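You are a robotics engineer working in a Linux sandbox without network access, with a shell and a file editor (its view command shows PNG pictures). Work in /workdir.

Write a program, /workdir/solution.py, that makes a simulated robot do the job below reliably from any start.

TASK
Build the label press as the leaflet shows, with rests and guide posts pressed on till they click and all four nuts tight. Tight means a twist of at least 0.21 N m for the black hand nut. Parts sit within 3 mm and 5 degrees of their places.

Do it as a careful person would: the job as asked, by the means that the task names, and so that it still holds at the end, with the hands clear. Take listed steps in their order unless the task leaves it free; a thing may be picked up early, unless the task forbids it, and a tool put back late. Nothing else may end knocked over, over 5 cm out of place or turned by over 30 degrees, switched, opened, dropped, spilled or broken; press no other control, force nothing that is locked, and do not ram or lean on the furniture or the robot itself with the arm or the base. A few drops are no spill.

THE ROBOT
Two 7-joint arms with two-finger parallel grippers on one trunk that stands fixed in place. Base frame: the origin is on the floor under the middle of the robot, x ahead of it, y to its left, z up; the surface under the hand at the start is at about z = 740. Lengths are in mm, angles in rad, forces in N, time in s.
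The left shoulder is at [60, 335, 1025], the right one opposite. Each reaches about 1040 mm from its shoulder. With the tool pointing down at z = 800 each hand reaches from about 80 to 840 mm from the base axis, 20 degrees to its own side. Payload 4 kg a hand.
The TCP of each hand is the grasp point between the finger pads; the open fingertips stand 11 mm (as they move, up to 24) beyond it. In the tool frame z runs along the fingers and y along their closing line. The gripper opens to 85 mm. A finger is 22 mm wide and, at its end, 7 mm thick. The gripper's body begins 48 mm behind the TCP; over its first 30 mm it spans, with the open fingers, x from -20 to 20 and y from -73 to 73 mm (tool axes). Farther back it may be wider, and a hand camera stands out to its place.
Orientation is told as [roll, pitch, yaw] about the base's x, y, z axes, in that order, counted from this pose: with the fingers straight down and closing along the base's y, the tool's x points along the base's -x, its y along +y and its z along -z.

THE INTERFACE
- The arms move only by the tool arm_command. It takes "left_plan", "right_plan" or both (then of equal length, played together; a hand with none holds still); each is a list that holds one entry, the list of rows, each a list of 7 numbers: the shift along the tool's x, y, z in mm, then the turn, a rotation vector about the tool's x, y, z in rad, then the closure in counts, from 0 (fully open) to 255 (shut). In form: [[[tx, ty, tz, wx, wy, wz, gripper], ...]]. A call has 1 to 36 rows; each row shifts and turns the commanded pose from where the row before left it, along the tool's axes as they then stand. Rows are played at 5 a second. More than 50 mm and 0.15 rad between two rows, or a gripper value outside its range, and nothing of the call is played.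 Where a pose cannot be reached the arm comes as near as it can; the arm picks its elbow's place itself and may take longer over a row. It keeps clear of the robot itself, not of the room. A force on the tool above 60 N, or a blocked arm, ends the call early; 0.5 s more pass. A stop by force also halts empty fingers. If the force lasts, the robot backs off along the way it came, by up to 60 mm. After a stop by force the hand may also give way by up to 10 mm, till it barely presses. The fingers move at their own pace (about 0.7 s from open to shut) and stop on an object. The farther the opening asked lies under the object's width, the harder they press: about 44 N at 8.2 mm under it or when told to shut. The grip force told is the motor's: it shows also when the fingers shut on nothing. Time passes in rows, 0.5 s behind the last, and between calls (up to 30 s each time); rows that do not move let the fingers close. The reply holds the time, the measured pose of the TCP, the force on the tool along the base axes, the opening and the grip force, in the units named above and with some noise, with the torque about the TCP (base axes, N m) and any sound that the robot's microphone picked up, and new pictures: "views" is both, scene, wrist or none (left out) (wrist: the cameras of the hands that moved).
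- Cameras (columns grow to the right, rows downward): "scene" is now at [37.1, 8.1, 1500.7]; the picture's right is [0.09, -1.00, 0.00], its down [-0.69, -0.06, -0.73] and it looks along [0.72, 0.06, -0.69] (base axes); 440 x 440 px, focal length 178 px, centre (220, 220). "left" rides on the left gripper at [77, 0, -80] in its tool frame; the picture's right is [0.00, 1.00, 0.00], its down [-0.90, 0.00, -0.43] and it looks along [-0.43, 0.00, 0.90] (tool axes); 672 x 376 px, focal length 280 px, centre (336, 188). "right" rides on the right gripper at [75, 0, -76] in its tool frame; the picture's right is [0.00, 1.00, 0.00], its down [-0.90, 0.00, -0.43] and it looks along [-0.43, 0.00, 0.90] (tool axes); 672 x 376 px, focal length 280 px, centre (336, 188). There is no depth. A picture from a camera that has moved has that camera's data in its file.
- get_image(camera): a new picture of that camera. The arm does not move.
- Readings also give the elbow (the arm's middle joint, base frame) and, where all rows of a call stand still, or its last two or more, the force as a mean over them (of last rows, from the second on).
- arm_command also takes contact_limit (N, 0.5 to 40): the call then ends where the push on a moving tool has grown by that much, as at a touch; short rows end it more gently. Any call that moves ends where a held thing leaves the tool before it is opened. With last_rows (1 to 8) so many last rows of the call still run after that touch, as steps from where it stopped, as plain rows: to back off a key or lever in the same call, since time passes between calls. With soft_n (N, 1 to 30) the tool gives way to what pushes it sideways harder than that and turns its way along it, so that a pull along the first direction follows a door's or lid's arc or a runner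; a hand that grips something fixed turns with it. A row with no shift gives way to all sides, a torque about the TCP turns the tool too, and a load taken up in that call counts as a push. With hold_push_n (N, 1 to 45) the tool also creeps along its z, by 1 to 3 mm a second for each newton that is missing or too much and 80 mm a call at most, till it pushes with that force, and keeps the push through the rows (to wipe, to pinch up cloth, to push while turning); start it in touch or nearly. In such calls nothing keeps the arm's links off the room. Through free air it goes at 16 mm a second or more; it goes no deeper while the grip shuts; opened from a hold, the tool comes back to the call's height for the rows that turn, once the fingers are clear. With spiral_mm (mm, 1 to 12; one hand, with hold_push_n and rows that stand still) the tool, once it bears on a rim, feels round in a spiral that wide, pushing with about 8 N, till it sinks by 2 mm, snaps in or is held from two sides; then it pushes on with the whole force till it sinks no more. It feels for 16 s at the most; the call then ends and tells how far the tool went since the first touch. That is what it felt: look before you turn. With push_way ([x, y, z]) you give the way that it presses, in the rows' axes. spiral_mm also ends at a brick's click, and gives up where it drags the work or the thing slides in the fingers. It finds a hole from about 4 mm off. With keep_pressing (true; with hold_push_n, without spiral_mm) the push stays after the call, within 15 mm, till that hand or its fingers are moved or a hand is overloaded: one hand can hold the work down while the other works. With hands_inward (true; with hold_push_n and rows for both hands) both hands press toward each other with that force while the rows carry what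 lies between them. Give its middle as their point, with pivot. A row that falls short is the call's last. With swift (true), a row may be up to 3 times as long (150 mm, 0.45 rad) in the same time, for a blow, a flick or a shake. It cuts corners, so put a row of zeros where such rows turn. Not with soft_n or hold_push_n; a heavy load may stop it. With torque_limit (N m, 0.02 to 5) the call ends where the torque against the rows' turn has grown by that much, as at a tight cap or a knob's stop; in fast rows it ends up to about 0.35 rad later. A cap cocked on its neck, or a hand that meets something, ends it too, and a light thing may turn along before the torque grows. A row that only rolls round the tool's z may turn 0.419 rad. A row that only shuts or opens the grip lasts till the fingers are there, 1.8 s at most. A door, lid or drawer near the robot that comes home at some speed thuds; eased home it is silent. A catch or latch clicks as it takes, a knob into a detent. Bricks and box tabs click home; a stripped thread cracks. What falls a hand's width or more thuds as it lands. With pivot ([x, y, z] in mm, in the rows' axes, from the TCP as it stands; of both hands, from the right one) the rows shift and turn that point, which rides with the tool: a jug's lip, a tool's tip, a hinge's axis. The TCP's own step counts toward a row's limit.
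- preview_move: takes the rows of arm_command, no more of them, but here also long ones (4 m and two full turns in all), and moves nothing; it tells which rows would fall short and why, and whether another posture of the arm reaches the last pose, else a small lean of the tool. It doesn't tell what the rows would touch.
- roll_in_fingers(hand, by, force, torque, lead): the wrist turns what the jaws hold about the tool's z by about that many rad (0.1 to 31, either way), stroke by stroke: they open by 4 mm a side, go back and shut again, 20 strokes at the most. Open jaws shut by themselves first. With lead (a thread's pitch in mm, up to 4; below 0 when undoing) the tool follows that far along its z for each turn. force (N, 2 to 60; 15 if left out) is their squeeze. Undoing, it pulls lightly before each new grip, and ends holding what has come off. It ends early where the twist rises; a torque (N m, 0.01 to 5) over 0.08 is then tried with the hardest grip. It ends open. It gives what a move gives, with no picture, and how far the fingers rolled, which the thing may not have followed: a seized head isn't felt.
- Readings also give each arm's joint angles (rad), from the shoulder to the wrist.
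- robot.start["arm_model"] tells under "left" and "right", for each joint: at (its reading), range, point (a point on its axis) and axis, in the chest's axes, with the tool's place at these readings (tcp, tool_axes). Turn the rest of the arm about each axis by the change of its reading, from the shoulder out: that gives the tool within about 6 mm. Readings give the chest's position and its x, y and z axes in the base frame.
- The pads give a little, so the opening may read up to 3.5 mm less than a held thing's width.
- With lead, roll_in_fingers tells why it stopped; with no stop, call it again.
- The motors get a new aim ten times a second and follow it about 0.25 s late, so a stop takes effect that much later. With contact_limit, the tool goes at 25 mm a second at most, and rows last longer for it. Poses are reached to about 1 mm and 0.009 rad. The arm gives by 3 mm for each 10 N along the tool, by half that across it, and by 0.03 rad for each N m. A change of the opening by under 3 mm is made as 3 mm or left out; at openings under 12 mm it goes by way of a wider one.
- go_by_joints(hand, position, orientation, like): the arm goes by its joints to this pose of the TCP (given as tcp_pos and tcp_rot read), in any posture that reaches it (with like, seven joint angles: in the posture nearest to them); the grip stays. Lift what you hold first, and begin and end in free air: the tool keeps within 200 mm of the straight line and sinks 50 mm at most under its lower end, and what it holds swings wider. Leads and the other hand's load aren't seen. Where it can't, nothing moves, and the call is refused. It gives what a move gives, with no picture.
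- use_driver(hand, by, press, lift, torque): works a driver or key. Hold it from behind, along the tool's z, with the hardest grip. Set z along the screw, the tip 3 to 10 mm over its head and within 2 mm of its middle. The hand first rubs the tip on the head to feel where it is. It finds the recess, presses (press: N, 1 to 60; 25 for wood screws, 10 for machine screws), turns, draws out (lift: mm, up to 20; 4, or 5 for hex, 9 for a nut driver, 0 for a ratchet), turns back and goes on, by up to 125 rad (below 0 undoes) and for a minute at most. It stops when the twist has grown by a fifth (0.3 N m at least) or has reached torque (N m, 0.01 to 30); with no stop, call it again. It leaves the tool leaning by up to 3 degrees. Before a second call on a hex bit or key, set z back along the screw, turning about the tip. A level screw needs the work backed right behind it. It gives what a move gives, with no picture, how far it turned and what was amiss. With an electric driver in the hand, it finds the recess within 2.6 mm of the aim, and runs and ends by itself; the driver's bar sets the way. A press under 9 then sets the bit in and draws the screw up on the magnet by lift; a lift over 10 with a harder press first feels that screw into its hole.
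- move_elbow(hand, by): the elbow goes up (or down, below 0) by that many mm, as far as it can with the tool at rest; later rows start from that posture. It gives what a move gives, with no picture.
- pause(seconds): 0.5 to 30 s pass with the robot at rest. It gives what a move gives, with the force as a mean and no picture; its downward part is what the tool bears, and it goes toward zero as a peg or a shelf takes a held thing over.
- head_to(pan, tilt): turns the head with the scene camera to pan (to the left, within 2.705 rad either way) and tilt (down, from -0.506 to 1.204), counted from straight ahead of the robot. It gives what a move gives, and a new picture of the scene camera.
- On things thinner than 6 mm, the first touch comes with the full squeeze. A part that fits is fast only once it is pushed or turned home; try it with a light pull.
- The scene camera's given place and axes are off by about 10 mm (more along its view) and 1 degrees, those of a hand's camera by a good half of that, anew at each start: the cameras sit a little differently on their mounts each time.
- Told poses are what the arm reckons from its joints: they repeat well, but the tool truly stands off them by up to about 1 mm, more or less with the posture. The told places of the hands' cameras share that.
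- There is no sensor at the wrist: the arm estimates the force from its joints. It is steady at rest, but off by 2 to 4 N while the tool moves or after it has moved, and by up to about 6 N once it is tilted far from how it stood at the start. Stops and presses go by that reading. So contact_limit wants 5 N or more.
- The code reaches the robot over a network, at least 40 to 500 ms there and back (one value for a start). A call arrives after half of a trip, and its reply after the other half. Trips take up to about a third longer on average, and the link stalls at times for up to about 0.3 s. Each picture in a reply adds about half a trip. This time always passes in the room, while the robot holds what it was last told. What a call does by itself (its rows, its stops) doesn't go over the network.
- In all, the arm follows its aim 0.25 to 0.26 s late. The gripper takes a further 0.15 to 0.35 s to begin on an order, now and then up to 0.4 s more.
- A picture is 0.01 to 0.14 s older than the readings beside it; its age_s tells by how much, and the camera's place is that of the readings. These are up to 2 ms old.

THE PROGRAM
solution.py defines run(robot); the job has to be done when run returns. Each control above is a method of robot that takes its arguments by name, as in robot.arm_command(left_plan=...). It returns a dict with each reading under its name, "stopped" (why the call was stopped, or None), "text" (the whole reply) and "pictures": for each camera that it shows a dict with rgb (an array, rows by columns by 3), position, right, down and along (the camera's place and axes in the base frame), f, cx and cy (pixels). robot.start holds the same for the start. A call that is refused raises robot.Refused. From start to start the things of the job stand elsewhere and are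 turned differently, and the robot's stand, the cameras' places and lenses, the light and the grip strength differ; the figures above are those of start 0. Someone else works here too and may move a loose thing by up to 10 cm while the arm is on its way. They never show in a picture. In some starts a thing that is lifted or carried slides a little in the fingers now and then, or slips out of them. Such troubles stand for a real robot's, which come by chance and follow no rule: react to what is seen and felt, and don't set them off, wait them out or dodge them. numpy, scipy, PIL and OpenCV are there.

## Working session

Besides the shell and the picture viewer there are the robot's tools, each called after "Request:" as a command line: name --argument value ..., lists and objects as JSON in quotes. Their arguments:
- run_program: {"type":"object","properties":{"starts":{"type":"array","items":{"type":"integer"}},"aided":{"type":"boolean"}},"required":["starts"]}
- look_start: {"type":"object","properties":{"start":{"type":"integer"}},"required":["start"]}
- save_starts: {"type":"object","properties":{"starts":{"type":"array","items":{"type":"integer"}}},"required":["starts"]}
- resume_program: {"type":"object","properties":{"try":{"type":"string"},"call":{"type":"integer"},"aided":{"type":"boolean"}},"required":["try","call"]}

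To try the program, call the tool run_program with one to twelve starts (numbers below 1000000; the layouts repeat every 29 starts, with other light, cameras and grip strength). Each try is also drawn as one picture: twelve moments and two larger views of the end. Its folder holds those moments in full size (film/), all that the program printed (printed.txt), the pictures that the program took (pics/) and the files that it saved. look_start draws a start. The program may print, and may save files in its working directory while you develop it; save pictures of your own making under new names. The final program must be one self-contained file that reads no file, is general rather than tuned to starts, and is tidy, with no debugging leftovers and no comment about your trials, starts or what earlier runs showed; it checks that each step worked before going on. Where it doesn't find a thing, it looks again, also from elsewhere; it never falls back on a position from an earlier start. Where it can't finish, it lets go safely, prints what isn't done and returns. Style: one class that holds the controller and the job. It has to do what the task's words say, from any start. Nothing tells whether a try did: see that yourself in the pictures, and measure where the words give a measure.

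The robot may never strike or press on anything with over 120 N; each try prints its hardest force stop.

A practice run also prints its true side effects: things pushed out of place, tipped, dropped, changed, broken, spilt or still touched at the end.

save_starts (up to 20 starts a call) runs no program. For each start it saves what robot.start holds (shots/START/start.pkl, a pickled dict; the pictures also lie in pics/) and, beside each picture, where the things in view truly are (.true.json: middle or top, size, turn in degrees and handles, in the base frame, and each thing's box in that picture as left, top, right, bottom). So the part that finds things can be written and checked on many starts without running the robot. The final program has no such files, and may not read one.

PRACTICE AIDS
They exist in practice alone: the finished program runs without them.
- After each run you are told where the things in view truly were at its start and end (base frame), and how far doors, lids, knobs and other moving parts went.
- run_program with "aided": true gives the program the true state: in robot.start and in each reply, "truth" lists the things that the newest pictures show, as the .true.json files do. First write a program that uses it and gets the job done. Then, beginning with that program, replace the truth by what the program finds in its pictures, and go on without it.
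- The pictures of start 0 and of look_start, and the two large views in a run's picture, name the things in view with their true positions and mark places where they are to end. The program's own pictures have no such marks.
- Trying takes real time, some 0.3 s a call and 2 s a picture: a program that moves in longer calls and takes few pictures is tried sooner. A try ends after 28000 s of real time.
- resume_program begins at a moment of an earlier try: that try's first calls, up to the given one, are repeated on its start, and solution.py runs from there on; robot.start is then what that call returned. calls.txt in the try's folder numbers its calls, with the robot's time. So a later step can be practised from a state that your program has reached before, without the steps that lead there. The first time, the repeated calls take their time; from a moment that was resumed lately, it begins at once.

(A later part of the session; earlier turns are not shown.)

```bash
cd /workdir && ls && wc -l src/* && cat build.sh
```

```text
body.txt
build.sh
cal0L.npy
dev.py
devwrap.py
e1.py
e2.py
e3.py
ev.py
fake.py
fix0.pkl
fix7.pkl
geo.py
lg.sh
lib0.py
lib1.py
m1.py
m10.py
m11.py
m12.py
m13.py
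m14.py
m15.py
m16.py
m17.py
m18.py
m19.py
m2.py
m20.py
m21.py
m22.py
m23.py
m3.py
m4.py
m5.py
m6.py
m7.py
m8.py
m9.pkl
m9.py
mk.sh
mkres.py
mont.py
pics
runs
shots
sm.sh
solution.py
src
src_v1
src_v2
src_v3
start0
t1.py
t_res.py
t_slip.py
tab.py
tr.py
v
   77 src/a_geom.py
  177 src/b_shapes.py
  111 src/c_parts.py
  172 src/d_fit.py
  232 src/e_find.py
  147 src/f_arm.py
  107 src/g_ctl.py
  146 src/h_1_look.py
  190 src/h_2_hands.py
  257 src/h_3_job.py
 1616 total
#!/bin/bash
cd /workdir; cat src/a_geom.py src/b_shapes.py src/c_parts.py src/d_fit.py src/e_find.py src/f_arm.py src/g_ctl.py $(ls src/h_*.py 2>/dev/null) "$@" > solution.py; python3 -c "import ast;ast.parse(open('/workdir/solution.py').read())"
```

```bash
cd /workdir && cat src/a_geom.py src/b_shapes.py src/c_parts.py
```

```text
import re
from functools import lru_cache, partial
from itertools import islice, product
from types import SimpleNamespace

import cv2
import numpy as np
from scipy.spatial.transform import Rotation

rad = np.radians


# ---------------------------------------------------------------- poses (4 x 4, mm)

def pose(position=(0, 0, 0), turn=(0, 0, 0)):
    """A pose from a position and a rotation vector or matrix."""
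    result = np.eye(4)
    turn = np.asarray(turn, float)
    result[:3, :3] = turn if turn.ndim == 2 else cv2.Rodrigues(turn)[0]
    result[:3, 3] = position
    return result


def flat(x, y, z, yaw=0.0):
    return pose((x, y, z), (0, 0, yaw))


def inverse(frame):
    return pose(-frame[:3, :3].T @ frame[:3, 3], frame[:3, :3].T)


def carry(frame, points):
    return np.asarray(points, float) @ frame[:3, :3].T + frame[:3, 3]


def shifted(frame, by):
    return pose(frame[:3, 3] + by, frame[:3, :3])


def raised(frame, by):
    return shifted(frame, (0, 0, by))


def turn_of(frame):
    return Rotation.from_matrix(frame[:3, :3]).as_rotvec()


def yaw_of(frame):
    return np.arctan2(frame[1, 0] - frame[0, 1], frame[0, 0] + frame[1, 1])


def tilt_of(frame):
    return np.arccos(np.clip(frame[2, 2], -1, 1))


def wrap(angle, period=2 * np.pi):
    return (angle + period / 2) % period - period / 2


def norm(vector):
    return np.linalg.norm(vector, axis=-1)


def alike(a, b, distance, angle):
    return norm((a - b)[:3, 3]) < distance and norm(turn_of(inverse(a) @ b)) < angle


def about_point(frame, point, turn):
    """A pose turned about a point of its own by a rotation vector in its own axes."""
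    return frame @ pose(point, turn) @ pose(-np.asarray(point))


def tool_pose(position, heading, lean):
    """The fingers lean from straight down toward the heading; the camera is on top."""
    return flat(*position, heading) @ pose(turn=(0, -lean, 0)) @ pose(turn=(np.pi, 0, 0))


# ---------------------------------------------------------------- shapes
# An edge sample is a row [x, y, z, tangent (3), painted, weight, wall], where wall is how far
# along z its twin edge lies. Boxes are (x0, x1, y0, y1, z0, z1), rods (x, y, radius, z0, z1).

def line(a, b, weight=1.0, painted=False, wall=0.0, step=3.0):
    a, b = np.array(a, float), np.array(b, float)
    count = max(2, int(norm(b - a) / step + 0.37))
    points = a + np.outer((np.arange(count) + 0.5) / count, b - a)
    return np.c_[points, np.tile([*(b - a) / norm(b - a), painted, weight, wall], (count, 1))]


def circle(x, y, z, radius, weight=1.0, painted=False, wall=0.0, count=24):
    angle = np.arange(count) * 2 * np.pi / count
    c, s, one = np.cos(angle), np.sin(angle), np.ones(count)
    return np.c_[x + radius * c, y + radius * s, z * one, -s, c, 0 * one,
                 painted * one, weight * one, wall * one]


def rectangle(x0, x1, y0, y1, z, **style):
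    corners = [(x0, y0, z), (x1, y0, z), (x1, y1, z), (x0, y1, z)]
    return np.vstack([line(corners[i - 1], corners[i], **style) for i in range(4)])


def uprights(x0, x1, y0, y1, z0, z1, **style):
    return np.vstack([line((x, y, z0), (x, y, z1), **style) for x in (x0, x1) for y in (y0, y1)])


def shape(edges=(), boxes=(), rods=(), outlined=(), clicks=False, tumbles=True, **facts):
    """Edges to look for, solids that hide things, and rods whose outline shows."""
    return SimpleNamespace(edges=np.vstack([np.zeros((0, 9)), *edges]),
                           boxes=np.array(boxes, float).reshape(-1, 6),
                           rods=np.array(rods, float).reshape(-1, 5),
                           outlined=outlined, clicks=clicks, tumbles=tumbles, **facts)


def merged(members):
    """One shape from (shape, shift) members."""
    def moved(rods, by):
        return np.reshape(rods, (-1, 5)) + (by[0], by[1], 0, by[2], by[2])

    return shape([form.edges + (*by, 0, 0, 0, 0, 0, 0) for form, by in members],
                 np.vstack([form.boxes + np.repeat(by, 2) for form, by in members]),
                 np.vstack([moved(form.rods, by) for form, by in members]),
                 np.vstack([moved(form.outlined, by) for form, by in members]))


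def pieces_of(form):
    """Each solid of a shape as a shape of its own."""
    if not hasattr(form, "pieces"):
        form.pieces = [shape(boxes=box) for box in form.boxes] + [shape(rods=r) for r in form.rods]
    return form.pieces


def edges_from(form, eye):
    """The edge samples of a shape, with the outlines of its rods as seen from eye."""
    found = [form.edges]
    for x, y, radius, z0, z1 in form.outlined:
        away = max(np.hypot(eye[0] - x, eye[1] - y), radius + 1e-3)
        for side in (-1, 1):
            angle = np.arctan2(eye[1] - y, eye[0] - x) + side * np.arccos(radius / away)
            at = (x + radius * np.cos(angle), y + radius * np.sin(angle))
            found.append(line((*at, z0), (*at, z1), step=2.0))
    return np.vstack(found)


def hidden(form, points, eye, slack=0.25):
    """Which points (in the shape's frame) the shape's solids hide from the eye."""
    way = eye - points
    way = np.where(np.abs(way) < 1e-6, 1e-6, way)[:, None]
    points = points[:, None]
    result = np.zeros(len(points), bool)
    if len(form.boxes):
        a = (form.boxes[:, ::2] + slack - points) / way
        b = (form.boxes[:, 1::2] - slack - points) / way
        enter, leave = np.minimum(a, b).max(2), np.maximum(a, b).min(2)
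        result |= (np.maximum(enter, 0) < np.minimum(leave, 1)).any(1)
    if len(form.rods):
        offset = points[..., :2] - form.rods[:, :2]
        a = (way[..., :2] ** 2).sum(2)
        b = (offset * way[..., :2]).sum(2)
        root = np.sqrt(np.maximum(b * b - a * ((offset ** 2).sum(2)
                                               - (form.rods[:, 2] - slack) ** 2), 0))
        low = (form.rods[:, 3] + slack - points[..., 2]) / way[..., 2]
        high = (form.rods[:, 4] - slack - points[..., 2]) / way[..., 2]
        enter = np.maximum((-b - root) / a, np.minimum(low, high))
        leave = np.minimum((-b + root) / a, np.maximum(low, high))
        result |= (np.maximum(enter, 0) < np.minimum(leave, 1)).any(1)
    return result


def fingertip(opening):
    """How far the fingertips stand beyond the TCP."""
    return 11.0 + np.sqrt(57.15 ** 2 - (opening / 2 - 4.9) ** 2) - 43.05


def gripper_shape(opening):
    tip, half = fingertip(opening), opening / 2
    boxes = [(-36, 36, -40, 40, -140, -80)]
    for x, inner, outer, z0, z1 in ((11, half, half + 7, tip - 38, tip),
                                    (8, half + 7, half + 12, tip - 44, tip - 18),
                                    (10, half + 1, half + 18, tip - 52, tip - 36),
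                                    (14, half + 6, half + 29, tip - 62, tip - 49),
                                    (20, half, min(half + 40, 73), -80, tip - 60)):
        boxes += [(-x, x, inner, outer, z0, z1), (-x, x, -outer, -inner, z0, z1)]
    return shape(boxes=boxes)


def surface_of(form, step=3.0):
    """Points all over a shape's solids."""
    if not hasattr(form, "surface"):
        points = []
        for box in form.boxes:
            ticks = [np.linspace(a, b, int((b - a) / step) + 2) for a, b in box.reshape(3, 2)]
            grid = np.stack(np.meshgrid(*ticks), -1).reshape(-1, 3)
            points.append(grid[((grid == box[::2]) | (grid == box[1::2])).any(1)])
        for x, y, radius, z0, z1 in form.rods:
            rings = [(z, radius) for z in np.linspace(z0, z1, int((z1 - z0) / step) + 2)]
            rings += [(z, r) for z in (z0, z1) for r in np.arange(1, radius, step)]
            points += [circle(x, y, z, r, count=int(2 * r) + 4)[:, :3] for z, r in rings]
        form.surface = np.vstack(points)
    return form.surface


@lru_cache(None)
def hand_shape(opening):
    """The gripper with its camera and the wrist."""
    form = shape(boxes=[*gripper_shape(opening).boxes,
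                        (36, 100, -65, 65, -115, -65), (-45, 45, -45, 45, -310, -140)])
    surface_of(form, 8.0)
    return form


def lowest(form, frame):
    return carry(frame, surface_of(form))[:, 2].min()


def body_of(form):
    """The main solids of a shape, which have its colour."""
    return getattr(form, "body", form)


def middle_of(form):
    points = surface_of(body_of(form))
    return (points.min(0) + points.max(0)) / 2


def inside_of(form):
    """Points a little under the surface of a shape's body."""
    return np.vstack([points - 0.3 * np.clip(points - middle_of(piece), -5, 5)
                      for piece in pieces_of(body_of(form)) for points in [surface_of(piece)]])


def radius_of(form):
    return norm(form.edges[:, :2]).max()


def distances_to(form, frame, points):
    """How far each point is from a shape's solids; below zero inside them."""
    points = carry(inverse(frame), points)[:, None]
    boxes, rods = form.boxes, form.rods
    beyond_box = np.maximum(boxes[:, ::2] - points, points - boxes[:, 1::2])
    beyond_rod = np.dstack([norm(points[..., :2] - rods[:, :2]) - rods[:, 2],
                            np.maximum(rods[:, 3] - points[..., 2], points[..., 2] - rods[:, 4])])
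    return np.hstack([norm(np.maximum(beyond, 0)) + np.minimum(beyond.max(2), 0)
                      for beyond in (beyond_box, beyond_rod)]).min(1)


def distance_to(form, frame, points):
    return distances_to(form, frame, points).min(initial=1e3)


def overlap(a, b):
    """Whether two things, each a shape and its pose, take up much the same room."""
    return any((distances_to(*one, carry(frame, inside_of(form))) < 0).mean() > 0.15
               for one, (form, frame) in ((a, b), (b, a)))


# ---------------------------------------------------------------- the press and its parts
# Each part's frame: x toward the back of the press, y to the left, z up from its underside.
# The board's frame lies in its top face. A grip is (x, y, z of the fingers' lowest corner,
# heading, width); "period" is the turn about z after which a part is the same again.

TABLE = 740.0
BOARD_TOP = TABLE + 25.5
TABLE_AREA = (512.0, 1000.0, -645.0, 645.0)
QUARTER = np.pi / 2
ROUND = rad(15)


def board_shape():
    edges = [rectangle(-119.6, 119.6, -134.6, 134.6, 0, wall=-25.5, step=6),
             rectangle(-119.6, 119.6, -134.6, 134.6, -25.5, weight=0.5, wall=25.5, step=6),
             rectangle(-60.5, 0.5, -52.5, 52.5, 0, painted=True),
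             rectangle(53, 63, -80, 80, 14, weight=0.5)]
    rods = []
    for side in (-1, 1):
        edges += [circle(-95, side * 60, 0, 11.3, painted=True),
                  circle(-70, side * 105.5, 0, 11.3, painted=True)]
        for x, y, radius, height in ((-30, 35, 4, 6.5), (-95, 60, 4, 6.5), (-70, 105.5, 5, 14),
                                     (64, 112, 4, 31.5), (106, 112, 4, 45.5)):
            rods.append((x, side * y, radius, 0, height))
            edges.append(circle(x, side * y, height, radius - 0.5, weight=0.3, count=12))
    boxes = [(-120, 120, -135, 135, TABLE - BOARD_TOP, 0), (53, 63, -80, 80, 0, 14)]
    return shape(edges, boxes, rods, name="press board", colour="brown", count=1,
                 face=0.0, period=2 * np.pi)


def slab_shape(x, y, height, holes, groove=None, **facts):
    """A block with two through holes; groove is the level of the face that has one."""
    edges = [uprights(-x, x, -y, y, 0, height, weight=0.4)]
    for z in (0, height):
        spans = ((-x, -5.2), (5.2, x)) if z == groove else ((-x, x),)
        edges += [rectangle(*span, -y, y, z, wall=height - 2 * z, step=2.5) for span in spans]
        edges += [circle(*hole, z, 4.5, wall=height - 2 * z) for hole in holes]
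    return shape(edges, [(-x, x, -y, y, 0, height)], face=height, period=np.pi, **facts)


def round_shape(body, stubs=(), rings=(), **facts):
    """The body and the stubs on its ends are (radius, z0, z1); rings are (z, radius, weight)."""
    radius, z0, z1 = body
    edges = [circle(0, 0, z0, radius, weight=0.6, wall=z1 - z0, count=32),
             circle(0, 0, z1, radius, wall=z0 - z1, count=32)]
    edges += [circle(0, 0, z, r, weight=weight, count=32) for z, r, weight in rings]
    return shape(edges, rods=[(0, 0, *rod) for rod in (body, *stubs)], outlined=[(0, 0, *body)],
                 body=shape(rods=(0, 0, *body)), face=z1, period=ROUND, **facts)


def bar_shape():
    edges = [rectangle(-21, 21, -100, 100, 10)]
    boxes, rods = [(-21, 21, -100, 100, 0, 10), (8, 16, -124, 124, 1, 9)], []
    for side in (-1, 1):
        edges += [circle(-5, side * 55, 36, 3.4, count=16)]
        edges += [line((x, side * 103, 5), (x, side * 122, 5), weight=0.25) for x in (8, 16)]
        rods.append((-5, side * 55, 4, 10, 36))
    grips = [(-5, side * 55, 12.5, heading, 8) for side in (-1, 1) for heading in (0, np.pi)]
    return shape(edges, boxes, rods, name="hinge bar", colour="steel", count=1, face=10.0,
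                 body=shape(boxes=boxes[0]), period=2 * np.pi, tumbles=False, grips=grips)


def screen_shape():
    edges = [rectangle(-75.7, 75.7, -95, 95, 17, step=5), rectangle(-56, 56, -75, 75, 17, step=5),
             rectangle(60.3, 109.9, -74.7, 74.7, 17.8, step=5)]
    edges += [circle(95.9, side * 55, 17.8, 4.5) for side in (-1, 1)]
    wood = [(-75.7, -56, -95, 95, 0, 17), (56, 75.7, -95, 95, 0, 17),
            (-75.7, 75.7, 75, 95, 0, 17), (-75.7, 75.7, -95, -75, 0, 17)]
    grips = [(25, side * 85, 3.5, heading, 20) for side in (-1, 1) for heading in (0, np.pi)]
    boxes = wood + [(60.3, 109.9, -75, 75, 15, 17.8), (-56, 56, -75, 75, -0.2, 0.4)]
    return shape(edges, boxes, name="printing screen", colour="wood", body=shape(boxes=wood),
                 count=1, face=17.0, period=2 * np.pi, tumbles=False, grips=grips)


BOARD = board_shape()
BAR = bar_shape()
SCREEN = screen_shape()
PLATEN = slab_shape(28, 50, 9, [(0, -35), (0, 35)], name="white platen", colour="white", count=1,
                    grips=[(0, 0, 1.8, QUARTER, 56)])
STRIP = slab_shape(9.5, 74.8, 9.3, [(0, -55), (0, 55)], name="brass strip", colour="brass", count=1,
                   grips=[(0, 0, 1.8, QUARTER, 19)])
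BLOCK = slab_shape(33, 11, 20, [(-21, 0), (21, 0)], groove=20, name="blue bearing block",
                   colour="blue", count=2, grips=[(-3, 0, 2.5, 0, 22), (0, 0, 2.5, QUARTER, 66)])
TOP = slab_shape(33, 11, 14, [(-21, 0), (21, 0)], groove=0, name="yellow bearing top",
                 colour="yellow", count=2, grips=[(19, 0, 2, 0, 22), (0, 0, 2, QUARTER, 66)])
REST = round_shape((9, 0, 11.6), (), [(0, 4.7, 1)], name="red rubber rest", colour="red", count=2,
                   clicks=True, grips=[(0, 0, 2, 0, 18)])
POST = round_shape((9.5, 0, 25), [(4.5, 25, 30)], [(30, 4.5, 0.4), (0, 5.2, 1)],
                   name="white guide post", colour="white", count=2,
                   clicks=True, grips=[(0, 0, 4, 0, 19), (-7, 0, 4, 0, 19)])
NUT = round_shape((14.8, 3, 15.5), [(7.5, 0, 3)],
                  [(15.5, 7.5, 1), (15.5, 4.3, 1), (0, 7.5, 1), (0, 4.3, 1)],
                  name="black hand nut", colour="black", count=4, grips=[(0, 0, 3, 0, 29.5)])
PARTS = (SCREEN, BAR, PLATEN, STRIP, BLOCK, TOP, NUT, POST, REST)

# The leaflet's steps: the part, its place on the board, and the height over that place at
# which it first meets its pins or studs.
STEPS = (
    (PLATEN, (-30, 0, 0), 6.5),
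    (REST, (-95, 60, 0), 6.5), (REST, (-95, -60, 0), 6.5),
    (POST, (-70, 105.5, 0), 14), (POST, (-70, -105.5, 0), 14),
    (BLOCK, (85, 112, 0), 45.5), (BLOCK, (85, -112, 0), 45.5),
    (BAR, (73, 0, 14), 8),
    (TOP, (85, 112, 20), 25.5), (TOP, (85, -112, 20), 25.5),
    (NUT, (106, -112, 34), 11.5), (NUT, (106, 112, 34), 11.5),
    (SCREEN, (-27.9, 0, 12.3), 26),
    (STRIP, (68, 0, 30), 20.5),
    (NUT, (68, -55, 39.5), 11.5), (NUT, (68, 55, 39.5), 11.5),
)
```

```bash
cd /workdir && cat src/d_fit.py src/e_find.py
```

```text
# ---------------------------------------------------------------- fitting shapes to pictures
# A view has image, camera (pose: right, down, along), f, centre, tool and opening.

def project(view, points, camera=None):
    local = carry(inverse(view.camera if camera is None else camera), points)
    return view.centre + view.f * local[..., :2] / np.maximum(local[..., 2:], 1.0)


def on_level(view, pixels, z):
    """Where the rays through the pixels meet the level z."""
    pixels = (np.asarray(pixels, float) - view.centre) / view.f
    rays = np.concatenate([pixels, np.ones_like(pixels[..., :1])], -1) @ view.camera[:3, :3].T
    eye = view.camera[:3, 3]
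    return eye + rays * (z - eye[2]) / np.minimum(rays[..., 2:], -1e-3)


def pick_up(image, pixels):
    """The image at (rows, columns, 2) sub-pixel places."""
    pixels = pixels.astype(np.float32)
    return cv2.remap(image, pixels[..., 0], pixels[..., 1], cv2.INTER_LINEAR,
                     borderMode=cv2.BORDER_REPLICATE)


def in_sight(view, points, others=(), border=4):
    """Which points are in the picture and behind neither the hand nor the others."""
    pixels, eye = project(view, points), view.camera[:3, 3]
    seen = ((pixels > border) & (pixels < np.array(view.image.shape[1::-1]) - border - 1)).all(1)
    for form, frame in [(gripper_shape(view.opening), view.tool), *others]:
        back = inverse(frame)
        seen[seen] = ~hidden(form, carry(back, points[seen]), carry(back, eye), slack=-1.2)
    return seen


def visible_edges(view, form, frame, others=()):
    """The samples that should show, their pixels, and the picture's normals there.
    Of twin edges that run together in the picture only the nearer one counts."""
    eye = carry(inverse(frame), view.camera[:3, 3])
    edges = edges_from(form, eye)
    edges = edges[~hidden(form, edges[:, :3], eye)]
    edges = edges[in_sight(view, carry(frame, edges[:, :3]), others)]
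    pixels, along, twin = (project(view, carry(frame, edges[:, :3] + step))
                           for step in (0, 0.1 * edges[:, 3:6], edges[:, 8:] * (0, 0, 1)))
    normals = (along - pixels)[:, ::-1] * (1, -1) / np.maximum(norm(along - pixels), 1e-9)[:, None]
    apart = abs(((twin - pixels) * normals).sum(1))
    edges[(apart > 1) & (apart < 4), 7] *= 0.3
    clear = (edges[:, 8] * (eye[2] - edges[:, 2]) <= 0) | (apart > 4)
    return edges[clear], pixels[clear], normals[clear]


def edge_strength(view, edges, pixels, normals, reach):
    """How much the picture looks like each edge, at half-pixel offsets along its normal."""
    count = int(2 * reach)
    offsets = np.arange(-count - 5, count + 6) / 2
    places = pixels[:, None] + offsets[:, None] * normals[:, None]
    beside = normals[:, None, ::-1] * (1, -1)
    profile = sum(pick_up(view.image, places + k * beside) for k in (-1, 0, 1)) / 3
    step = norm(profile[:, 6:-4] - profile[:, 4:-6] + profile[:, 7:-3] - profile[:, 3:-7]) / 2
    red = profile[..., 0]
    ridge = (red[:, 4:-6] + red[:, 5:-5] + red[:, 6:-4]) / 3 - (red[:, :-10] + red[:, 10:]) / 2
    return offsets[5:-5], np.where(edges[:, 6:7] > 0, np.maximum(ridge, 0), step)


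def match_edges(view, form, frame, others, reach):
    """For each sample that should show, the nearby place in the picture where it does."""
    edges, pixels, normals = visible_edges(view, form, frame, others)
    match = SimpleNamespace(points=edges[:, :3], normals=normals, targets=pixels,
                            expected=edges[:, 7], weights=edges[:, 7], offsets=np.zeros(0))
    if len(edges):
        offsets, strength = edge_strength(view, edges, pixels, normals, reach + 0.5)
        before, here, after = strength[:, :-2], strength[:, 1:-1], strength[:, 2:]
        peaks = (here >= before) & (here > after) & (here > view.grain)
        worth = peaks * np.sqrt(here) * np.exp(-0.5 * (offsets[1:-1] / reach) ** 2)
        best = np.arange(len(edges)), worth.argmax(1)
        bend = np.minimum(before[best] - 2 * here[best] + after[best], -1e-6)
        match.offsets = offsets[1:-1][best[1]] + np.clip(
            0.25 * (before[best] - after[best]) / bend, -0.25, 0.25)
        match.targets = pixels + match.offsets[:, None] * normals
        match.weights = edges[:, 7] * peaks[best] * np.minimum(here[best] / (4 * view.grain), 1)
    return match


def misfit(view, match, frame, camera=None):
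    return ((project(view, carry(frame, match.points), camera) - match.targets)
            * match.normals).sum(1)


def solve(residuals, weights, start, spread, scale):
    """Robust least squares; each unknown is expected within its spread of zero."""
    x, prior = np.array(start, float), 1 / np.square(spread)
    now = residuals(x)
    nudge = np.minimum(spread, 1.0) * 1e-3
    slope = np.stack([(residuals(x + step) - now) / step.sum() for step in np.diag(nudge)], 1)
    change = np.zeros(len(x))
    for _ in range(5):
        trust = weights / (1 + ((now + slope @ change) / scale) ** 2) ** 2
        change = -np.linalg.solve(slope.T * trust @ slope + np.diag(prior),
                                  slope.T * trust @ now + prior * x)
    return x + change


def fit(views, form, frame, spread, others=(), reaches=(4, 3, 2, 1.5), about=None):
    """Moves a shape onto its edges in the views. It shifts and turns in the frame `about`
    (else its own) by about `spread`: three lengths, three angles.
    Gives the pose, the share of its edges that were found, and how many should show."""
    about = frame if about is None else about
    back, x = inverse(about) @ frame, np.zeros(6)

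    def moved(x):
        return about @ pose(x[:3], x[3:]) @ back

    def residuals(x):
        return np.concatenate([misfit(view, match, moved(x)) for view, match in zip(views, matches)])

    for reach in reaches:
        matches = [match_edges(view, form, moved(x), others, reach) for view in views]
        weights = np.concatenate([match.weights for match in matches])
        x = solve(residuals, weights, x, np.maximum(spread, 1e-4), max(0.8, reach / 2))
    expected = np.concatenate([match.expected for match in matches])
    found = expected @ ((weights > 0) & (np.abs(residuals(x)) < 1.0))
    return moved(x), found / max(expected.sum(), 1e-6), expected.sum()


def edge_match(view, points, tangents):
    """How well the picture's edges run along the tangents at the points, from -0.5 to 1."""
    if view.tensor is None:
        dx, dy = (cv2.Sobel(view.image, cv2.CV_32F, *way) / 4 for way in ((1, 0), (0, 1)))
        tensor = np.dstack([(dx * dx).sum(2), (dx * dy).sum(2), (dy * dy).sum(2)])
        tensor /= (tensor[..., :1] + tensor[..., 2:]) + (4 * view.grain) ** 2
        view.tensor = cv2.GaussianBlur(tensor, (0, 0), 1.0)
    pixels = project(view, points)
    tx, ty = np.moveaxis(project(view, points + tangents) - pixels, 2, 0)
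    xx, xy, yy = np.moveaxis(pick_up(view.tensor, pixels), 2, 0)
    across = (xx * ty * ty - 2 * xy * tx * ty + yy * tx * tx) / (tx * tx + ty * ty + 1e-9)
    return 1.5 * across - 0.5 * (xx + yy)


def search(view, form, frames, reach, others=()):
    """Coarse start for a fit: the best of the frames, each shifted level by up to reach mm."""
    best, best_score = frames[0], -np.inf
    for frame in frames:
        edges = visible_edges(view, form, frame, others)[0]
        if len(edges) < 6:
            continue
        edges = edges[::1 + len(edges) // 150]
        points, weights = carry(frame, edges[:, :3]), edges[:, 7]
        step = 1.6 * norm(points.mean(0) - view.camera[:3, 3]) / view.f
        ticks = np.arange(-int(reach / step), int(reach / step) + 1) * step
        shifts = np.array([(x, y, 0) for x in ticks for y in ticks])
        match = edge_match(view, points + shifts[:, None], edges[:, 3:6] @ frame[:3, :3].T)
        scores = match @ weights / (weights.sum() + 10)
        if scores.max() > best_score:
            best, best_score = shifted(frame, shifts[scores.argmax()]), scores.max()
    return best


def solve_mount(views, matches, board):
    """The camera's offset from its told pose, and the board's pose, that suit all views."""
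    def unpack(x):
        return pose(x[:3], x[3:6]), board @ flat(*x[6:])

    def residuals(x):
        offset, frame = unpack(x)
        return np.concatenate([misfit(view, match, frame, view.told @ offset)
                               for view, match in zip(views, matches)])

    x, weights = np.zeros(10), np.concatenate([match.weights for match in matches])
    spread = np.array([5, 5, 10, 0.01, 0.01, 0.01, 30, 30, 2, 0.1]) / 4
    for scale in (100, 20, 5, 1.5, 1.5):
        x = solve(residuals, weights, x, spread, scale)
    return unpack(x)


# ---------------------------------------------------------------- finding parts by colour

def colour_masks(view):
    """One mask for each colour of part, with the light's cast and level taken from the table."""
    if view.masks is None:
        r, g, b = np.moveaxis(view.image + 1, 2, 0)
        table = (r < 0.92 * g) & (r > 0.62 * g) & (b < 0.95 * g) & (b > 0.62 * g) & (g > 60)
        level = np.median(view.image[table], 0) if table.mean() > 0.01 else (120, 152, 117)
        r, g, b = 0.79 * r / level[0], g / level[1], 0.77 * b / level[2]
        grey = (np.abs(r / g - 1.02) < 0.13) & (np.abs(b / g - 0.98) < 0.16)
        yellow = (r > 0.85 * g) & (r < 1.7 * g) & (b < 0.62 * g) & (b < 0.5 * r) & (g > 0.25)
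        masks = {
            "table": table,
            "brown": (r > 1.12 * g) & (r < 1.7 * g) & (b > 0.7 * g) & (g < 0.9) & (g > 0.15),
            "wood": (r > 1.1 * g) & (r < 1.6 * g) & (b < 0.8 * g) & (b > 0.35 * g) & (g > 0.45),
            "steel": grey & (g > 0.45),
            "white": grey & (g > 0.8),
            "yellow": yellow,
            "brass": yellow | ((r > 0.9 * g) & (b < 1.1 * g) & (g > 0.9)),
            "blue": (b > 1.25 * g) & (b > 1.6 * r),
            "red": (r > 1.9 * g) & (r > 0.15),
            "black": (grey & (g < 0.75)) | ((np.maximum(r, g) < 0.3) & (r < 1.2 * g)),
        }
        view.masks = {name: mask.astype(np.float32) for name, mask in masks.items()}
    return view.masks


def colour_share(view, form, frame, others=(), colour=None):
    """How much of what should show of a shape has this colour, or else its own."""
    points = surface_of(body_of(form))
    points = points[~hidden(form, points, carry(inverse(frame), view.camera[:3, 3]))]
    points = carry(frame, points)
    points = points[in_sight(view, points, others)]
    if not len(points):
        return 0.0
    return pick_up(colour_masks(view)[colour or form.colour], project(view, points)[None]).mean()


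def lookalikes(view, form, things):
    """The pieces of the things that show in a shape's colour."""
    return [(piece, frame) for other, frame in things for piece in pieces_of(other)
            if colour_share(view, piece, frame, colour=form.colour) > 0.25]


def colour_peaks(view, form, level, others):
    """Poses on a level at which a shape's footprint covers its colour, best first."""
    size = radius_of(form)
    cell = max(1.5, size / 30)
    x0, x1, y0, y1 = TABLE_AREA
    grid = np.stack(np.meshgrid(np.arange(x0 - 50, x1, cell), np.arange(y0, y1, cell), [level],
                                indexing="ij"), -1)[:, :, 0]
    pixels = project(view, grid)
    inside = ((pixels > 0) & (pixels < view.image.shape[1::-1])).all(2)
    if not inside.any():
        return []
    window = np.ix_(inside.any(1), inside.any(0))
    grid, pixels, inside = grid[window], pixels[window], inside[window]
    colour = pick_up(colour_masks(view)[form.colour], pixels) * (inside & (grid[..., 0] > x0))
    coloured = colour > 0
    colour[coloured] *= in_sight(view, grid[coloured], others)
    ticks = np.arange(-int(size / cell) - 3, int(size / cell) + 4) * cell
    below = np.stack(np.meshgrid(ticks, ticks, [-100], indexing="ij"), -1).reshape(-1, 3)
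    yaws = np.arange(0, min(form.period, np.pi) - 0.01, ROUND if size < 40 else rad(6))
    scores = []
    for yaw in yaws:
        core = hidden(body_of(form), carry(flat(0, 0, 0, -yaw), below),
                      np.array([0, 0, 1e6]), slack=0).astype(np.float32).reshape(len(ticks), -1)
        rim = cv2.dilate(core, np.ones((7, 7))) - core
        scores.append(cv2.filter2D(colour, -1, core / core.sum() - 0.6 * rim / rim.sum(),
                                   borderType=cv2.BORDER_CONSTANT))
    score, best = np.max(scores, 0), np.argmax(scores, 0)
    peaks = []
    while len(peaks) < form.count + 3 and score.max() > 0.25:
        at = np.unravel_index(score.argmax(), score.shape)
        peaks.append(flat(*grid[at], yaws[best[at]]))
        score[norm(grid - grid[at]) < max(12, 0.3 * size)] = 0
    return peaks


def refit(view, form, frame, reach, others=()):
    """A part at rest, looked for within reach mm of the frame; gives what fit gives."""
    about = pose(frame[:3, 3])
    step = 0 if form.period == ROUND and abs(frame[2, 2]) > 0.99 else 1.5 / radius_of(form)
    turns = np.arange(-3, 4) * step if step else [0]
    frames = [about @ flat(0, 0, 0, turn) @ inverse(about) @ frame for turn in turns]
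    frame = search(view, form, frames, reach, others)
    return fit([view], form, frame, (3, 3, 0.2, 0, 0, step), others, about=pose(frame[:3, 3]))


def shows_whole(view, form, frame, others=()):
    """Whether a part would lie within the picture, near enough and mostly uncovered."""
    points = carry(frame, form.edges[:, :3])
    pixels, eye = project(view, points), view.camera[:3, 3]
    return (((pixels > 2) & (pixels < np.array(view.image.shape[1::-1]) - 3)).all()
            and norm(frame[:2, 3] - eye[:2]) < eye[2] - frame[2, 3]
            and in_sight(view, points, others).mean() > 0.7)


def confirm(view, form, frame, reach, others=(), least=0.75):
    """The share of a part's edges that show near the frame (0 if it isn't there), and its pose."""
    frame, share, _ = refit(view, form, frame, reach, others)
    there = (share > least and shows_whole(view, form, frame, others)
             and colour_share(view, form, frame, others) > 0.2)
    return share * there, frame


def detect(view, form, others=()):
    """The poses of the parts of a kind that the view shows upright on the table, best first."""
    found = [confirm(view, form, peak @ flat(0, 0, -form.face, turn), 6 + 0.15 * radius_of(form),
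                     others)
             for peak in colour_peaks(view, form, TABLE + form.face, others)
             for turn in ((0, np.pi) if form.period > np.pi else (0,))]
    return [frame for share, frame in sorted(found, key=lambda item: -item[0]) if share]


def stray_colour(view, form, things):
    """The mask of a shape's colour, less the hand and the known things of that colour."""
    mask = colour_masks(view)[form.colour].copy()
    points = on_level(view, np.c_[columns, rows], TABLE)
    mask[rows, columns] = (in_sight(view, points, lookalikes(view, form, things))
                           & (points[:, 0] > TABLE_AREA[0]))
    return cv2.GaussianBlur(cv2.morphologyEx(mask, cv2.MORPH_CLOSE, np.ones((5, 5))), (0, 0), 1.5)


def likely_poses(views, form, near, things):
    """Poses of any tilt near a place that suit a shape's colour and edges, best first.
    A swarm of random poses is shaken less and less, while the worse ones are dropped."""
    masks = [stray_colour(view, form, things) for view in views]
    chance, count, middle = np.random.default_rng(0), 20000, middle_of(form)
    body = chance.choice(inside_of(form), 60) - middle
    edges = chance.choice(form.edges, 80, False, form.edges[:, 7] / form.edges[:, 7].sum())

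    def worth(places, turns, with_edges):
        axes, places = turns.transpose(0, 2, 1), places[:, None]
        points, total = body @ axes + places, 0
        for view, mask in zip(views, masks):
            total += pick_up(mask, project(view, points)).mean(1)
            if with_edges:
                eyes = ((view.camera[:3, 3] - places) @ turns + middle).repeat(len(edges), 1)
                behind = hidden(form, np.tile(edges[:, :3], (len(turns), 1)), np.vstack(eyes))
                match = edge_match(view, (edges[:, :3] - middle) @ axes + places,
                                   edges[:, 3:6] @ axes)
                total += 1.5 * (~behind.reshape(match.shape) * (match - 0.1)).mean(1)
        return total / len(views) - 0.5 * np.maximum(TABLE - points[..., 2], 0).mean(1)

    def shaken(turns, by):
        return Rotation.from_rotvec(chance.normal(0, by, (len(turns), 3))).as_matrix() @ turns

    places = chance.uniform((-50, -50, 0), (50, 50, 80), (count, 3)) + (*near[:2], TABLE)
    tilts = chance.choice((0.1, 3 if form.tumbles else 0.4), (count, 1))
    turns = shaken(shaken(np.tile(np.eye(3), (count, 1, 1)), tilts), (0, 0, 10))
    for with_edges, steps, keeps in ((False, (10, 2), (3000, 500)), (True, (3, 0.4), (500, 40))):
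        scores = worth(places, turns, with_edges)
        for step, keep in zip(np.geomspace(*steps, 40), np.geomspace(*keeps, 40)):
            best = np.argsort(-scores)[:int(keep)]
            places, turns, scores = places[best], turns[best], scores[best]
            new_places = places + chance.normal(0, step / 2, places.shape)
            new_turns = shaken(turns, step / radius_of(form))
            new_scores = worth(new_places, new_turns, with_edges)
            gain = new_scores > scores
            places[gain], turns[gain] = new_places[gain], new_turns[gain]
            scores[gain] = new_scores[gain]
    return [pose(places[i], turns[i]) @ pose(-middle)
            for i in np.argsort(-scores) if scores[i] > 0.3]


def levelled(form, frame):
    """The nearest pose in which a part lies flat on one of its faces."""
    up = frame[2, :3]
    on_its_side = form.period == ROUND and abs(up[2]) < 0.7
    face = up * ((1, 1, 0) if on_its_side else np.abs(up) == np.abs(up).max())
    axis = np.cross(face / norm(face), up)
    return about_point(frame, middle_of(form), axis / np.sinc(np.arcsin(norm(axis)) / np.pi))


def detect_fallen(views, form, near, things):
    """The pose of a part that lies in any way near a place, or None."""
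    middle, size, starts, found = middle_of(form), radius_of(form), [], []
    turns = [(0, 0, 0), (0, 0, 2)]
    if form.tumbles:
        turns = [(0, 0, 0), (2, 0, 0), (1, 0, 0), (-1, 0, 0), (0, 1, 0), (0, -1, 0)]
    for rough in likely_poses(views, form, near, things):
        if len(starts) < 48 and not any(alike(rough, start, 2, 2 / size) for start in starts):
            starts += [about_point(start, middle, QUARTER * np.array(turn))
                       for start in (rough, levelled(form, rough)) for turn in turns]
    for start in starts:
        frame, share, count = fit(views, form, start, (5, 5, 5, *[4 / size] * 3), things,
                                  about=pose(carry(start, middle)))
        if (share > 0.7 and lowest(form, frame) > TABLE - 3
                and not any(overlap((form, frame), thing) for thing in things)):
            found.append(((share - 0.6) * count * (1 + 0.02 * frame[2, 2]), frame))
    if not found:
        return None
    frame = max(found, key=lambda item: item[0])[1]
    if alike(frame, levelled(form, frame), 1e3, 1.5 / size):
        frame = levelled(form, frame)
    gap = lowest(form, frame) - TABLE
    return raised(frame, -gap) if gap < 3 else frame


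def table_edge(view):
    """The x at which the table begins."""
    x, y = view.camera[0, 3] + np.arange(-150, 0), view.camera[1, 3] + np.arange(-250, 251, 5)
    grid = np.stack(np.meshgrid(x, y, [TABLE], indexing="ij"), -1)[:, :, 0]
    share = pick_up(colour_masks(view)["table"], project(view, grid)).mean(1)
    return x[np.nonzero(share < 0.15 * share.max())[0].max(initial=0)]


def on_table(board):
    return flat(*board[:2, 3], BOARD_TOP, yaw_of(board))


def sight_board(view, guess, turns):
    """The board near the guess, as a camera shows it whose pose is only roughly known."""
    frames = [shifted(guess, (0, 0, z)) @ flat(0, 0, 0, turn)
              for z in range(-20, 21, 5) for turn in turns]
    frame = search(view, BOARD, frames, 20)
    return fit([view], BOARD, frame, (5, 5, 5, 0.02, 0.02, 0.02), (), (5, 4, 3, 2, 1.5))


def detect_board(view):
    """The board's pose, or None."""
    for peak in colour_peaks(view, BOARD, BOARD_TOP, ())[:2]:
        for quarters in (0, 2, 1, 3):
            frame, share, count = sight_board(view, peak @ flat(0, 0, 0, quarters * QUARTER),
                                              np.arange(-4, 5) * 0.02)
            if share > 0.8 and count > 150:
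                return on_table(frame)
    return None
```

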